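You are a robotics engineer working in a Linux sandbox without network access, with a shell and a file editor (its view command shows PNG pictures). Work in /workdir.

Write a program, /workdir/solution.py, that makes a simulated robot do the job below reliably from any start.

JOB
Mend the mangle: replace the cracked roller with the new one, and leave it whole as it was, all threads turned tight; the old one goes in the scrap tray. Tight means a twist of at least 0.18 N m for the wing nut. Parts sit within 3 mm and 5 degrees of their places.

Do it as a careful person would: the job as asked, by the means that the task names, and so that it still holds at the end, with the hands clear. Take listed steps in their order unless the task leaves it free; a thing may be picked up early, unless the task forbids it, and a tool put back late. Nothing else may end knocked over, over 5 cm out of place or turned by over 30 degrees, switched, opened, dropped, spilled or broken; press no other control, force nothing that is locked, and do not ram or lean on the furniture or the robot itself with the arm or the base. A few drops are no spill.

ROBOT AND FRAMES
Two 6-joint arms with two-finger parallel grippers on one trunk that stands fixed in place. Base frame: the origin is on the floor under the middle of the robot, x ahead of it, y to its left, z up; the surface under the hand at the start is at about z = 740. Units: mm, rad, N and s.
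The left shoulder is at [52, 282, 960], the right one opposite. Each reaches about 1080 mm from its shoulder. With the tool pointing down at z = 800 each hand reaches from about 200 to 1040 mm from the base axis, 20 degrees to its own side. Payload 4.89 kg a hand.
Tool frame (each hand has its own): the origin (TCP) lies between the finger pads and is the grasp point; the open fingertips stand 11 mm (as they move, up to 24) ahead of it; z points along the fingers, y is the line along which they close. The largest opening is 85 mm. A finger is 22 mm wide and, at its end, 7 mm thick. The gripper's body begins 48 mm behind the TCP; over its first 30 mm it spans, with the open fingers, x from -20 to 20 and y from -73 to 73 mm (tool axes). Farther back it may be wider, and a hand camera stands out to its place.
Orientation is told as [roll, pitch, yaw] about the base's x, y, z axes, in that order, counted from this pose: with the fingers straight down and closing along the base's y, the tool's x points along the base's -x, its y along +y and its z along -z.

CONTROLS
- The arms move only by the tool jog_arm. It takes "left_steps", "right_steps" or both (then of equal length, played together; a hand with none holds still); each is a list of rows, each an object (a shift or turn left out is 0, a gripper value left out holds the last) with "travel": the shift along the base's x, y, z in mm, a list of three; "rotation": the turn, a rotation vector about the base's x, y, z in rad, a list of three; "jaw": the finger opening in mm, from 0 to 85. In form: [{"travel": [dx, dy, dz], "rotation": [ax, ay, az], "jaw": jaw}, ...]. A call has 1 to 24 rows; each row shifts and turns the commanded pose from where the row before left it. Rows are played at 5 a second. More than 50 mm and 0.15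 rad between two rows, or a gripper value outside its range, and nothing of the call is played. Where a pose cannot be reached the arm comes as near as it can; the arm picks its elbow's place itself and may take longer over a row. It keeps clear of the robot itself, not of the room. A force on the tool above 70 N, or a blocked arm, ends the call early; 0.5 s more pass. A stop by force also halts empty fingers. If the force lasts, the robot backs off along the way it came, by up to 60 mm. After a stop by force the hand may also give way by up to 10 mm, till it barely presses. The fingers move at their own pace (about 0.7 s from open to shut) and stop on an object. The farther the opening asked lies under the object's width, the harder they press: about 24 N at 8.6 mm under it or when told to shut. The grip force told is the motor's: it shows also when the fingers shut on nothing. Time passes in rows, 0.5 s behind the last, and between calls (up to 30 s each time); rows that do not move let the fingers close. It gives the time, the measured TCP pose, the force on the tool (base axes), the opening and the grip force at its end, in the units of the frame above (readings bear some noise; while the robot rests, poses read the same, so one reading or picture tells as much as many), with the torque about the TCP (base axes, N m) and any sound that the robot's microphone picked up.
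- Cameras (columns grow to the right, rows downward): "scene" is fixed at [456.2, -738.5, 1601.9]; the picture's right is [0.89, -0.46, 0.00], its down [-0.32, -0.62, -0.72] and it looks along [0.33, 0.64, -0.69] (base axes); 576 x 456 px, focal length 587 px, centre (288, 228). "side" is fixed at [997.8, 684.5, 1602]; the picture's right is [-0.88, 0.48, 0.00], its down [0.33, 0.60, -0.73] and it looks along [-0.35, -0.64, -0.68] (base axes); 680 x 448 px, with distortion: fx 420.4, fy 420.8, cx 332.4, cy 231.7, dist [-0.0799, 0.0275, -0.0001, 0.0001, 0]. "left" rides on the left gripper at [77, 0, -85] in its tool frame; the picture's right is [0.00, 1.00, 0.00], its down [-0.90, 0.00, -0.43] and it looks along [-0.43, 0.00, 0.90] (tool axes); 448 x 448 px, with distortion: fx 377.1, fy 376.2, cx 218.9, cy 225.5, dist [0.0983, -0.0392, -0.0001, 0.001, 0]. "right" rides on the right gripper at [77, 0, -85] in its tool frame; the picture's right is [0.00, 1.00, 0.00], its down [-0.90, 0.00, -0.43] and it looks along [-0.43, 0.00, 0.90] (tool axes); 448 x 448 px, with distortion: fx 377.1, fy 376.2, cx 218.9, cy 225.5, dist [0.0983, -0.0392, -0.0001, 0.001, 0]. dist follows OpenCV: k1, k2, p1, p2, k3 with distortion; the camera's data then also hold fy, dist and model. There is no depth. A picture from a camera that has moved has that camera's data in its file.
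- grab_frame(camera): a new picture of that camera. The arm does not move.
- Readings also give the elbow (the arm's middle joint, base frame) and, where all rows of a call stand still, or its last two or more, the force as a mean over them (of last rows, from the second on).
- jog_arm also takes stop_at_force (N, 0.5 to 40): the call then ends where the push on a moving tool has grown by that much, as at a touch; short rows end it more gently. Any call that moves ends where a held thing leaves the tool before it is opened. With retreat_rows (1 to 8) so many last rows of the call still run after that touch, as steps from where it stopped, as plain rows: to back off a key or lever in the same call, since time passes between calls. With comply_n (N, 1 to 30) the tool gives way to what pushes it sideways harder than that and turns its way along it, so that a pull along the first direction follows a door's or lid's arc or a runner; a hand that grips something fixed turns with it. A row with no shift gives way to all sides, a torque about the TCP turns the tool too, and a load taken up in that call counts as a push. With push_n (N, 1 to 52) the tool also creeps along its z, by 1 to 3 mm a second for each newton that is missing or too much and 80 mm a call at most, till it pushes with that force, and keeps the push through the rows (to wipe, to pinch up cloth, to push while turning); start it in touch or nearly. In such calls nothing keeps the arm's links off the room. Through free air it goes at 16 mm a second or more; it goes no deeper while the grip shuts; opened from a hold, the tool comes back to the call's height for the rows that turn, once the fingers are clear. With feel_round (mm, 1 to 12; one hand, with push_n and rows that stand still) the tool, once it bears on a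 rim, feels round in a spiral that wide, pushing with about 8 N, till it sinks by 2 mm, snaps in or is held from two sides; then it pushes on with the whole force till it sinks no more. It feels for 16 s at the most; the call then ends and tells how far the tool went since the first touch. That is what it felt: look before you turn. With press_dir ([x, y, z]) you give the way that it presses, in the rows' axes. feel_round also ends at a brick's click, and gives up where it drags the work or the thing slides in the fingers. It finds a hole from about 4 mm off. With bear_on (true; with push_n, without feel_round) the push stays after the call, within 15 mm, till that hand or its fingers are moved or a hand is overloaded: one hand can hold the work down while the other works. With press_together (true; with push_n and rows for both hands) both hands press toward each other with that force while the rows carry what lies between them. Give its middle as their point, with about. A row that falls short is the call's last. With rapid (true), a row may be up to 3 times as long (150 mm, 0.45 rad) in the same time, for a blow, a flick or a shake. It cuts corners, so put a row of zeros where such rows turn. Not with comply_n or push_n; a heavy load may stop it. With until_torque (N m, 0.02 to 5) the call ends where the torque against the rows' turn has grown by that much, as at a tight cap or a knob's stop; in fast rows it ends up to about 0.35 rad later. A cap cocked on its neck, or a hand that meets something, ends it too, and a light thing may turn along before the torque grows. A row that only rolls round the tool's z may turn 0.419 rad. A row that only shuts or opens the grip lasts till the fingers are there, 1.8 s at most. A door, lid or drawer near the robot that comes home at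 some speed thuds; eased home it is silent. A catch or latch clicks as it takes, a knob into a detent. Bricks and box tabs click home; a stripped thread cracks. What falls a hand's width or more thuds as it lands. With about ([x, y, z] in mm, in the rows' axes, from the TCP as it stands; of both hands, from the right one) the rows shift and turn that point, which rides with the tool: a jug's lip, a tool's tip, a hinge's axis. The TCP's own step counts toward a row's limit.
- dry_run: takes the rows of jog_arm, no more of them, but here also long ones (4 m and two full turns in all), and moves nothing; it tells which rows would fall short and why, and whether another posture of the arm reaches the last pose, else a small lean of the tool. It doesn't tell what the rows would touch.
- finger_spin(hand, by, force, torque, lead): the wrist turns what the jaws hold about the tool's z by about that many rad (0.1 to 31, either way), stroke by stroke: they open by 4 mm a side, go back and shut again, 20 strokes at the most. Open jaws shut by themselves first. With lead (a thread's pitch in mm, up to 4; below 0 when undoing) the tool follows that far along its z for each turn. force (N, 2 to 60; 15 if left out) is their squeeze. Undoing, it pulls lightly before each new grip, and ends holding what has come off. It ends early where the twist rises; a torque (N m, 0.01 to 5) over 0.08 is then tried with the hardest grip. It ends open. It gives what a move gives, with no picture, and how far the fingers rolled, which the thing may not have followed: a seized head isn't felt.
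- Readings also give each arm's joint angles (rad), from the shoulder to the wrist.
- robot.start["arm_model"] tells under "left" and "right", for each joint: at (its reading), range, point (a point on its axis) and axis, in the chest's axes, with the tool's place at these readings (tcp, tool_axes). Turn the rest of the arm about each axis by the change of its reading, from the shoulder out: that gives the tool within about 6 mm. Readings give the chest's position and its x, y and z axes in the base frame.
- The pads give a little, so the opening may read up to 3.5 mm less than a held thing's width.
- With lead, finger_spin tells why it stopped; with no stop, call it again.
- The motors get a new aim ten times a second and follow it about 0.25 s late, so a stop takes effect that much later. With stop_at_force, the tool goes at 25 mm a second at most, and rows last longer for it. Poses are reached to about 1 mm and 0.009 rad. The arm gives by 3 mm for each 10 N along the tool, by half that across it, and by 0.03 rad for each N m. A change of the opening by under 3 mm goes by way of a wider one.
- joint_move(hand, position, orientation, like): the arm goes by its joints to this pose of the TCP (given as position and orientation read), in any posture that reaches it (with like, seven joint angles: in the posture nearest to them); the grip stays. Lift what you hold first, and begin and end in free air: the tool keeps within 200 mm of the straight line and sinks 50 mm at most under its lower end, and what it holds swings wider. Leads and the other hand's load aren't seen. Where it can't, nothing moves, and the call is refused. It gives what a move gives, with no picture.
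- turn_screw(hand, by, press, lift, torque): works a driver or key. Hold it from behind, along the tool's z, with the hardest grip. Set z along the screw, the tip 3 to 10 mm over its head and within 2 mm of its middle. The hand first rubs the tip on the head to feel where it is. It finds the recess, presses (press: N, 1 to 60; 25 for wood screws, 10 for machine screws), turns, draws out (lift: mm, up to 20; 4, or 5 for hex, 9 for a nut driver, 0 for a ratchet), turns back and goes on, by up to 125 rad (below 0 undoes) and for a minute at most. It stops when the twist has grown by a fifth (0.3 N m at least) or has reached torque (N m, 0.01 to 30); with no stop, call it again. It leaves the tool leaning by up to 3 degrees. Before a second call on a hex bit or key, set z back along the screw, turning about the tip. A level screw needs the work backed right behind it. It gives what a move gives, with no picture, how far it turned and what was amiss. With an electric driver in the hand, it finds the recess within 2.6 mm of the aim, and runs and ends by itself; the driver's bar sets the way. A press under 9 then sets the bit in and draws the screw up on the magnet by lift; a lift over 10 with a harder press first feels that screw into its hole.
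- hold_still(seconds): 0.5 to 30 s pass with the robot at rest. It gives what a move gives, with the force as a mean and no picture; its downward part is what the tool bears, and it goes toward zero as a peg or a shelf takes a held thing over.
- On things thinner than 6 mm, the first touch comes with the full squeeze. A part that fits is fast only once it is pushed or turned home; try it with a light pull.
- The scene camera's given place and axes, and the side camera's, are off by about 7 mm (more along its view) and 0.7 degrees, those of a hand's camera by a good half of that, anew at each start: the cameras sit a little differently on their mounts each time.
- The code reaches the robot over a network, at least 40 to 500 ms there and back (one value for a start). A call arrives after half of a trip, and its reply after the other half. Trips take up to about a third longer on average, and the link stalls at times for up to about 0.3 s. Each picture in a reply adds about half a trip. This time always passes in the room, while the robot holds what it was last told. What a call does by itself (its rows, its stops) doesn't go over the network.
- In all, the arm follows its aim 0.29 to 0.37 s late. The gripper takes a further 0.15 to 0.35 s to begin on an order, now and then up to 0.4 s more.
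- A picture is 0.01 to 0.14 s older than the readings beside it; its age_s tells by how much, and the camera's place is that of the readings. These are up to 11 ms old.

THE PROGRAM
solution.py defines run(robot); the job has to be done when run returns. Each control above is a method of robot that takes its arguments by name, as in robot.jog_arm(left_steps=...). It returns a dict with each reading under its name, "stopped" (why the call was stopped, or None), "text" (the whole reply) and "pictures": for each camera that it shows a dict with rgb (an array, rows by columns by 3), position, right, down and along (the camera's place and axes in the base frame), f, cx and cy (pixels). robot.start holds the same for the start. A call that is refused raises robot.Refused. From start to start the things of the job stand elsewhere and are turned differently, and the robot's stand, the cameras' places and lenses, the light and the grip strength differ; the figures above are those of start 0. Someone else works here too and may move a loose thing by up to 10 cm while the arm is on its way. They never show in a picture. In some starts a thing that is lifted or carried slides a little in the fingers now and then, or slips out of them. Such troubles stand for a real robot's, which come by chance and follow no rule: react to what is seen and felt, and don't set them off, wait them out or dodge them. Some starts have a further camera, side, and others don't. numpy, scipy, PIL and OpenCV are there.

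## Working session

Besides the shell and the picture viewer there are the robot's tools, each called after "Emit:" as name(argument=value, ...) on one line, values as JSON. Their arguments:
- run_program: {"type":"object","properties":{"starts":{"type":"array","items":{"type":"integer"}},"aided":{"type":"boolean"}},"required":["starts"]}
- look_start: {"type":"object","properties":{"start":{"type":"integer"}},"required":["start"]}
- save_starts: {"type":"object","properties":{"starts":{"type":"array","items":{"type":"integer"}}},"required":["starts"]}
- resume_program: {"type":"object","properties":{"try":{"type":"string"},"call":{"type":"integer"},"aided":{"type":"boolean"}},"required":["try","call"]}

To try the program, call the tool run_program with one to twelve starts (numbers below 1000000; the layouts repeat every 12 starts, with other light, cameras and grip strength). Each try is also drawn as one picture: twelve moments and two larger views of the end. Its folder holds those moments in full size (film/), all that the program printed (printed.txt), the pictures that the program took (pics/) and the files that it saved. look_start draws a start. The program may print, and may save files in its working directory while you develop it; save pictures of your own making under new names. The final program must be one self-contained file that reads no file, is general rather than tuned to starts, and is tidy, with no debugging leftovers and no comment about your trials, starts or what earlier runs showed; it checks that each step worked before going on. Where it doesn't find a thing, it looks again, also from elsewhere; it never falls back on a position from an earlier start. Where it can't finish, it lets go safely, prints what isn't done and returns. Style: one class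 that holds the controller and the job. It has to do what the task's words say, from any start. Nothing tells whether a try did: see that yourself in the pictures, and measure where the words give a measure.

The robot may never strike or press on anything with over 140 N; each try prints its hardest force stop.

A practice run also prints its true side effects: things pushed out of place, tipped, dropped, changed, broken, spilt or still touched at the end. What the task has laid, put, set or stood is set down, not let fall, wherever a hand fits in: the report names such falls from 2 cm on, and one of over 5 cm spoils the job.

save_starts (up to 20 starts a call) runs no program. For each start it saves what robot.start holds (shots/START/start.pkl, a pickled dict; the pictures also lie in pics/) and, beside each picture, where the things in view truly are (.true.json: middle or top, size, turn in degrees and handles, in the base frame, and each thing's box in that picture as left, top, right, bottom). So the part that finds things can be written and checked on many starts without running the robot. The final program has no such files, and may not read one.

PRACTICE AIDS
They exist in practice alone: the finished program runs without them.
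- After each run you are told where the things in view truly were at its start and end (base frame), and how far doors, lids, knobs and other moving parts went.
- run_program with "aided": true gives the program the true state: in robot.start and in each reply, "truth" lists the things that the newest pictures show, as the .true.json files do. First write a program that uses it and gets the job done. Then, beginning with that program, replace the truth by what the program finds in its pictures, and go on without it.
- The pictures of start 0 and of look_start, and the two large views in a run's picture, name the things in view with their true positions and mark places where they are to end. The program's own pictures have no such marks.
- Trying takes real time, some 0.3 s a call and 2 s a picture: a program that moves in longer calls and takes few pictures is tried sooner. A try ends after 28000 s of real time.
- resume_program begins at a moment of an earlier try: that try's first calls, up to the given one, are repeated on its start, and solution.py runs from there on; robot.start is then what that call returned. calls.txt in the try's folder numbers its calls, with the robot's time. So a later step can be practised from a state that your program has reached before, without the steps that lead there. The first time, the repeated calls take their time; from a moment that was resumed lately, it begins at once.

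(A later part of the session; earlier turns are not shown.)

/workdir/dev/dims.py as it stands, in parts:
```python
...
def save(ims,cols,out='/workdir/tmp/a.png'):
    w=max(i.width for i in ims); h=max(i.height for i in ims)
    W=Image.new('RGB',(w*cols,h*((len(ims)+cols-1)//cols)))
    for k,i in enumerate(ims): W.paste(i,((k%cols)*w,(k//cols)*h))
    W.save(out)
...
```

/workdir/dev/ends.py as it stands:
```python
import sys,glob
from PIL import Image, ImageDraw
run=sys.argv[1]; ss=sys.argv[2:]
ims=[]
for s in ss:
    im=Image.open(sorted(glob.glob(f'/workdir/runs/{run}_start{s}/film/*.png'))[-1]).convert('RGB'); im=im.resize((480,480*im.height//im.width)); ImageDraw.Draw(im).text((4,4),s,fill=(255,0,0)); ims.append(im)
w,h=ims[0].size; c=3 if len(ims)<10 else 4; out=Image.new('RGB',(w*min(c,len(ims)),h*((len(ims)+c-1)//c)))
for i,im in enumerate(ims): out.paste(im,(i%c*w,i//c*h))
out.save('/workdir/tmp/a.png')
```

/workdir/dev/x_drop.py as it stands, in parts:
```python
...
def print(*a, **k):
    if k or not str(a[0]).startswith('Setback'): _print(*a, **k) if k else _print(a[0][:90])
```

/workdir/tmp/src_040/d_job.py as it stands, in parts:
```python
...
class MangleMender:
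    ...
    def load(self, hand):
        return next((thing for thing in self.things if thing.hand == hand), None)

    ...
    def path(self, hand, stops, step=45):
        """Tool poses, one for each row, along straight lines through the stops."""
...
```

View /workdir/tmp/a.png

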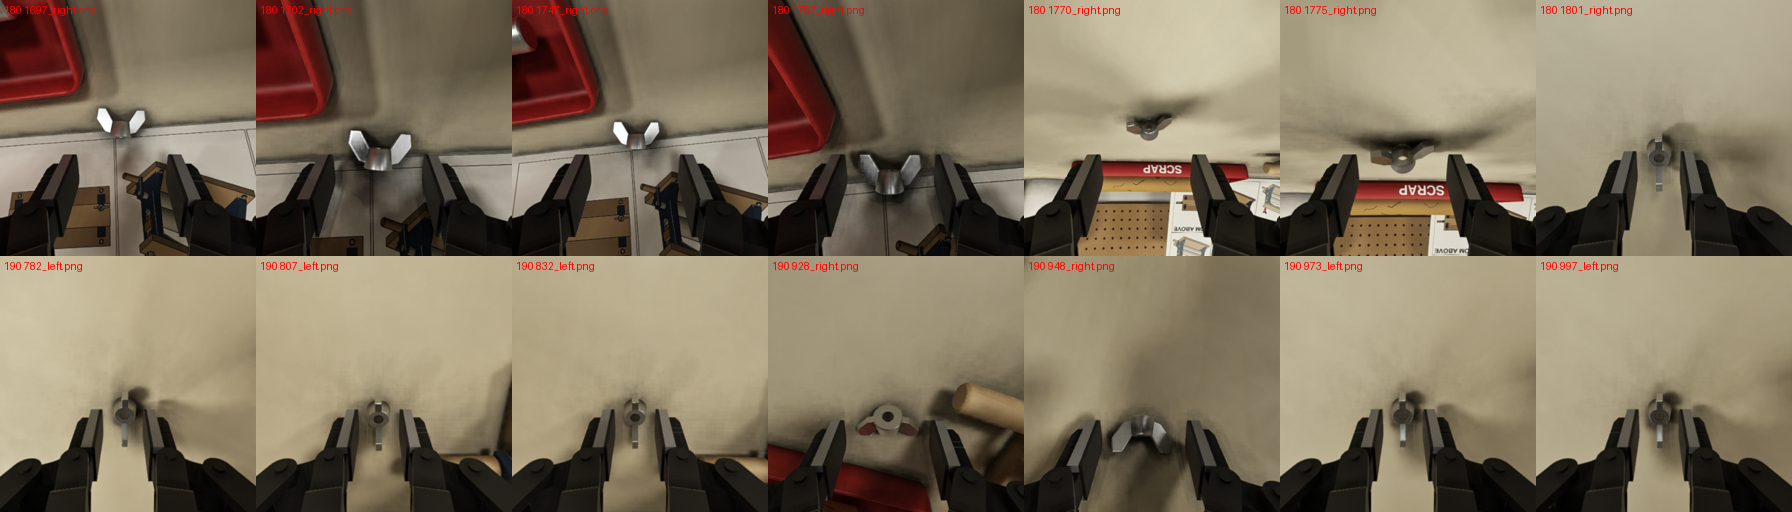

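```bash
cd /workdir && python - <<'E'
from PIL import Image, ImageDraw
import glob,json,os,numpy as np
def pics(s): return sorted(glob.glob(f'runs/040_start{s}/pics/*.png'),key=lambda f:int(os.path.basename(f).split('_')[0]))
def cam(f):
    j=json.load(open(f[:-4]+'.json')); j=j.get('camera',j) if isinstance(j.get('camera'),dict) else j
    return np.array(j.get('position') or j.get('position_mm'))
print([(os.path.basename(f)[:-4].replace('_left','l').replace('_right','r'),int(cam(f)[2])) for f in pics(190) if 775<int(os.path.basename(f).split('_')[0])<1020])
fs=[f for f in pics(190) if 830<int(os.path.basename(f).split('_')[0])<870][:4]+[f for f in pics(190) if 972<int(os.path.basename(f).split('_')[0])<1012][:7]
out=Image.new('RGB',(256*6,256*2))
for i,f in enumerate(fs):
    im=Image.open(f).convert('RGB').resize((256,256)); ImageDraw.Draw(im).text((4,4),os.path.basename(f),fill=(255,0,0)); out.paste(im,(256*(i%6),256*(i//6)))
out.save('tmp/a.png')
E
cat dev/slips.py | head -20; OMP_NUM_THREADS=1 python dev/slips.py 035 | tail -12 | cut -c1-170
```

```text
[('777l', 913), ('782l', 863), ('794r', 1072), ('797r', 937), ('802l', 913), ('807l', 861), ('818r', 1069), ('821r', 940), ('827l', 908), ('832l', 863), ('843l', 988), ('846l', 926), ('850l', 1064), ('854r', 1044), ('857r', 1043), ('874r', 906), ('882l', 1065), ('885l', 1064), ('888l', 1063), ('891l', 1123), ('894l', 1064), ('897l', 1062), ('901r', 1072), ('904r', 999), ('908r', 1100), ('925r', 904), ('928r', 851), ('939r', 1001), ('943r', 910), ('948r', 877), ('960r', 1005), ('963r', 938), ('968l', 914), ('973l', 864), ('984r', 1073), ('987r', 936), ('992l', 913), ('997l', 863), ('1004r', 1138), ('1005l', 1075)]
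import glob,re,sys
for f in sorted(glob.glob('/workdir/runs/0*/log.txt')):
    if f.split('/')[3][:3]<sys.argv[1]: continue
    L=[l for l in open(f) if 'rank' not in l]; st=''
    for i,l in enumerate(L):
        if l.startswith('=='): st=l.split('see_to')[1].strip()
        if 'left the tool' in l and not any('DROP' in x for x in L[max(0,i-1):i+3]):
            nx=next((x for x in L[i:] if ' locate ' in x),'')
            at=re.search(r'\] (\[[^\]]*\]) op',l).group(1)
            print(f.split('/')[3],st,at,'thud' if 'thud' in l else '','->',nx.split('locate')[-1].strip()[:110])
035_start157 cracked roller scrap [793.9, -56.1, 1077.0]  -> cracked roller [793.3, -50.7, 841.9] yaw90.3 tilt1.0  sup 0.32
035_start157 new roller put_in [794.8, -50.6, 954.0]  -> new roller [793.1, -50.8, 841.8] yaw90.0 tilt0.5  sup 0.14
035_start157 top bar put_in [519.4, -48.5, 910.6]  -> top bar [519.6, -49.1, 748.3] yaw89.9 tilt0.0  sup 0.50
035_start158 top bar take_off [528.8, 49.0, 787.5]  -> top bar [528.7, 49.0, 747.9] yaw89.7 tilt0.0  sup 0.12
035_start158 bearing block take_off [621.9, -189.2, 960.9] thud -> bearing block [670.9, -153.7, 758.7] yaw90.2 tilt0.0  sup 0.28
035_start162 top bar put_in [525.8, -57.9, 981.2]  -> top bar [417.4, -57.3, 747.7] yaw89.6 tilt180.0  sup 0.40
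035_start165 top bar take_off [484.6, 150.5, 978.7] thud -> top bar [594.4, 149.7, 747.8] yaw90.0 tilt0.0  sup 0.56
035_start165 leaf spring take_off [460.3, 149.8, 845.0] thud -> leaf spring [452.9, 147.3, 752.8] yaw89.0 tilt0.0  sup 0.23
035_start165 new roller put_in [776.1, 451.7, 921.4]  -> new roller [787.9, 395.4, 764.2] yaw13.9 tilt2.0  sup 0.10
035_start166 bearing block put_in [692.4, 369.9, 991.3]  -> bearing block [681.9, 347.9, 753.7] yaw130.4 tilt90.0  sup 0.27
038_start176 wing nut screw_on [591.4, -199.8, 968.3]  -> wing nut [590.2, -200.7, 751.2] yaw89.5 tilt0.0 err [0.2, 0.3, 0.2] true yaw-90.0 tilt0 sup 0.19
039_start176 wing nut screw_on [592.1, -200.3, 967.9]  -> wing nut [591.3, -199.2, 751.2] yaw89.3 tilt0.0 err [0.3, 0.8, 0.2] true yaw-91.0 tilt0 sup 0.22
```

View /workdir/tmp/a.png

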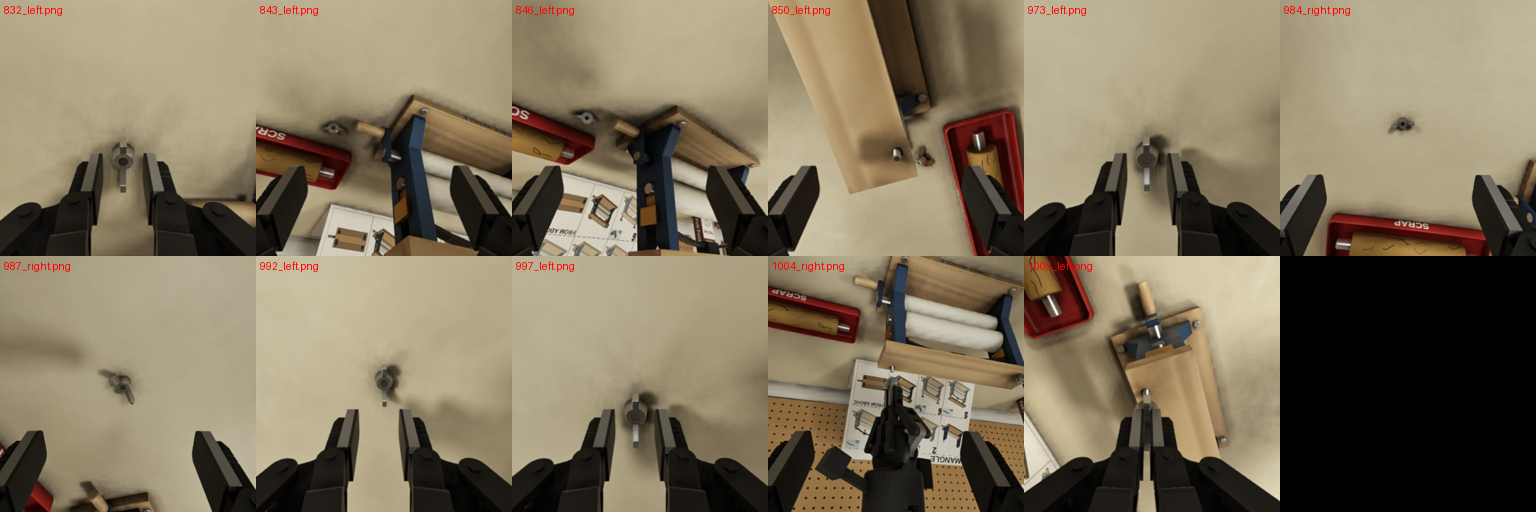

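```bash
cd /workdir && python - <<'E'
from PIL import Image, ImageDraw
import glob,json,os,numpy as np
num=lambda f:int(os.path.basename(f).split('_')[0])
ss=(183,184,185,187,188,189,190,191)
out=Image.new('RGB',(448*4,300*2))
for i,s in enumerate(ss):
    fs=sorted(glob.glob(f'runs/040_start{s}/pics/*.png'),key=num)
    pairs=[a for a,b in zip(fs,fs[1:]) if num(b)==num(a)+1]
    groups=[p for p,q in zip(pairs,pairs[1:]+[None]) if q is None or num(q)-num(p)>20]
    f=groups[-3]
    im=Image.open(f).convert('RGB').crop((0,0,448,300)).rotate(180).point(lambda v:int(255*(v/255)**0.7)); ImageDraw.Draw(im).text((4,4),f'{s} {os.path.basename(f)}',fill=(255,0,0)); out.paste(im,(448*(i%4),300*(i//4)))
out.save('tmp/b.png')
E
python dev/ends.py 040 180 181 182 183 184 185 186 187 188 189 190 191; cmp solution.py runs/040_start191/solution.py && echo "solution.py is the file of the last run"; cat runs/040_start*/printed.txt | sort | uniq -c; grep -l slipped runs/040_start*/printed.txt | wc -l
```

```text
solution.py is the file of the last run
      2 Setback: something is in the way at the wing nut.
      1 Setback: something is in the way of the right hand.
      1 Setback: something is in the way under the bearing block.
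      2 Setback: the bearing block is no longer where it was.
      3 Setback: the bearing block slipped.
      2 Setback: the cracked roller slipped.
      1 Setback: the leaf spring is no longer where it was.
      3 Setback: the leaf spring slipped.
      1 Setback: the right arm was held up.
      1 Setback: the wing nut is no longer where it was.
      5 Setback: the wing nut slipped.
     12 The mangle is mended.
5
```

View /workdir/tmp/b.png

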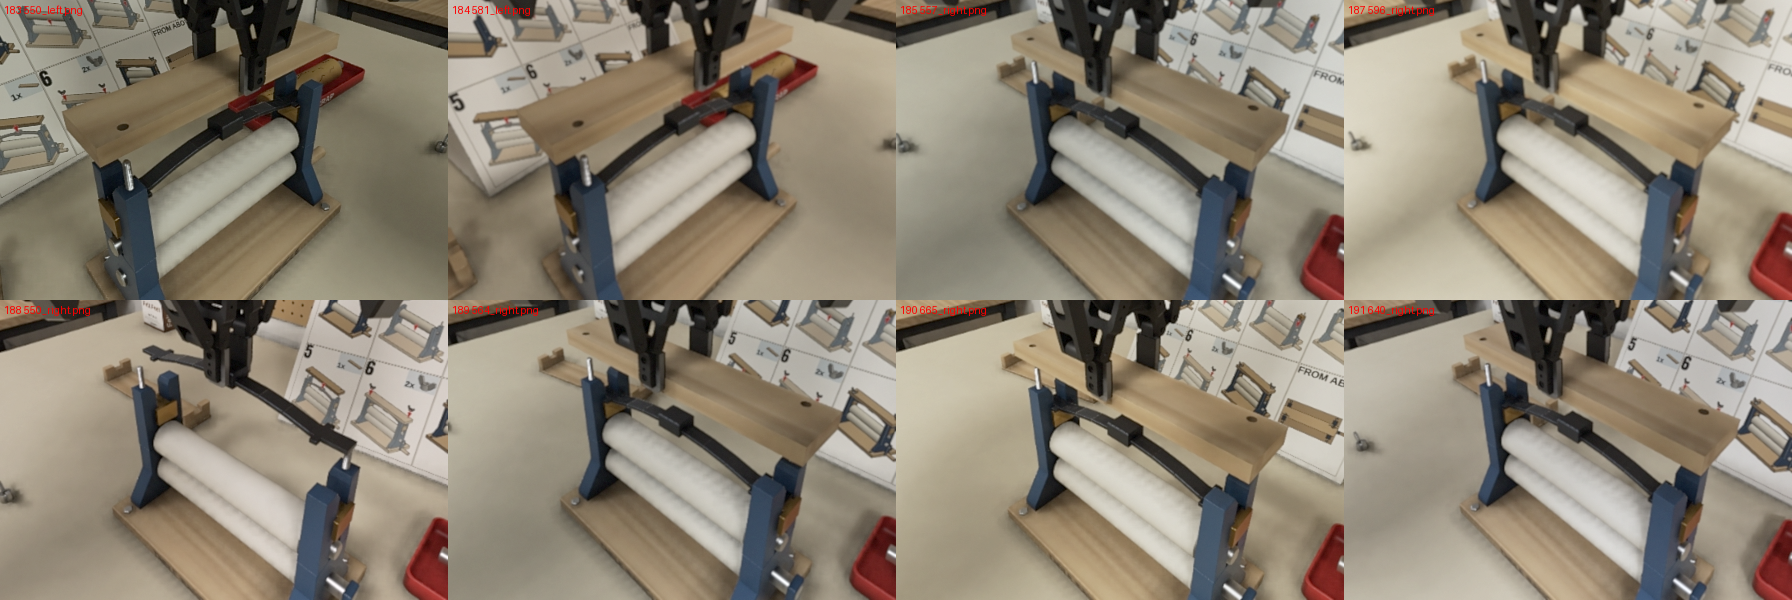

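View /workdir/tmp/a.png

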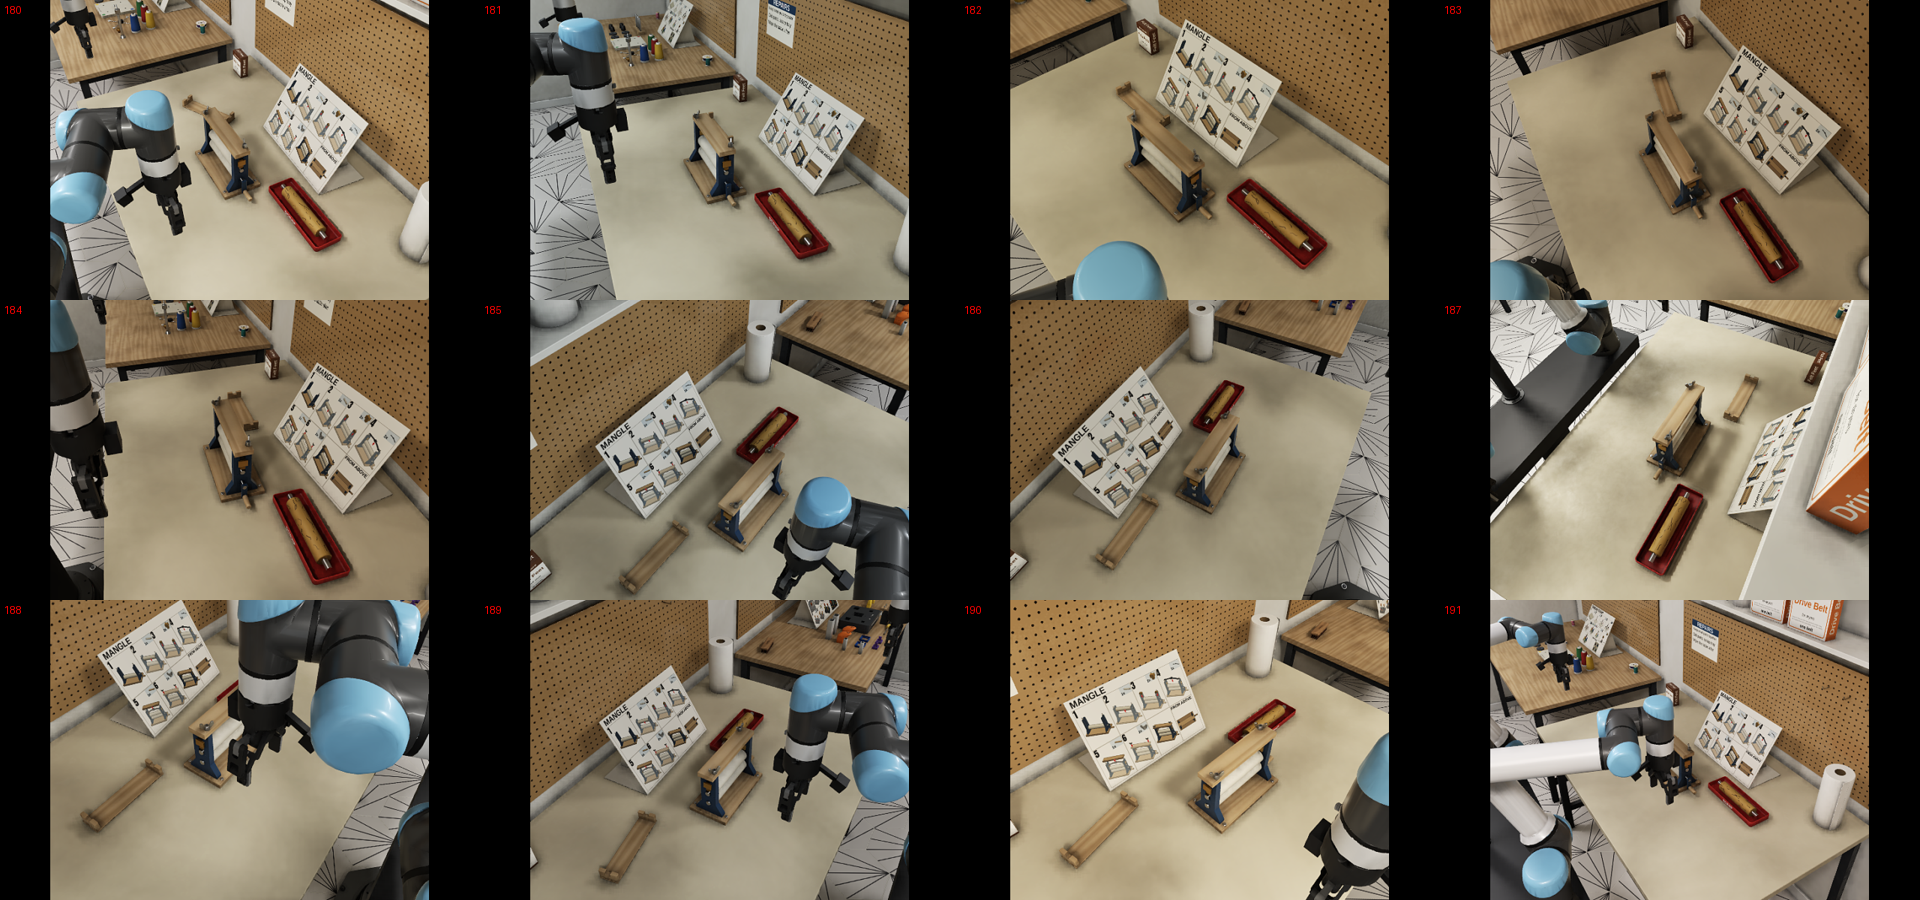

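```bash
cd /workdir && python - <<'E'
from PIL import Image
import glob,os
num=lambda f:int(os.path.basename(f).split('_')[0])
fs=sorted(glob.glob('runs/040_start188/pics/*.png'),key=num)
f=[a for a,b in zip(fs,fs[1:]) if num(b)==num(a)+1 and num(a)>560][0]; print(f)
Image.open(f).convert('RGB').crop((0,0,448,300)).rotate(180).save('tmp/b.png')
E
cmp solution.py tmp/final_040.py && echo same
```

```text
runs/040_start188/pics/581_right.png
same
```

View /workdir/tmp/b.png

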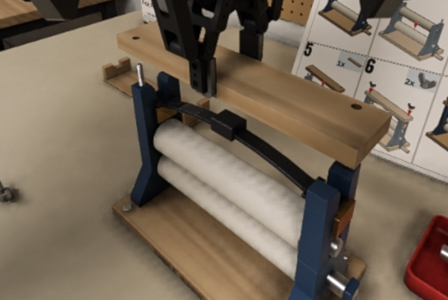

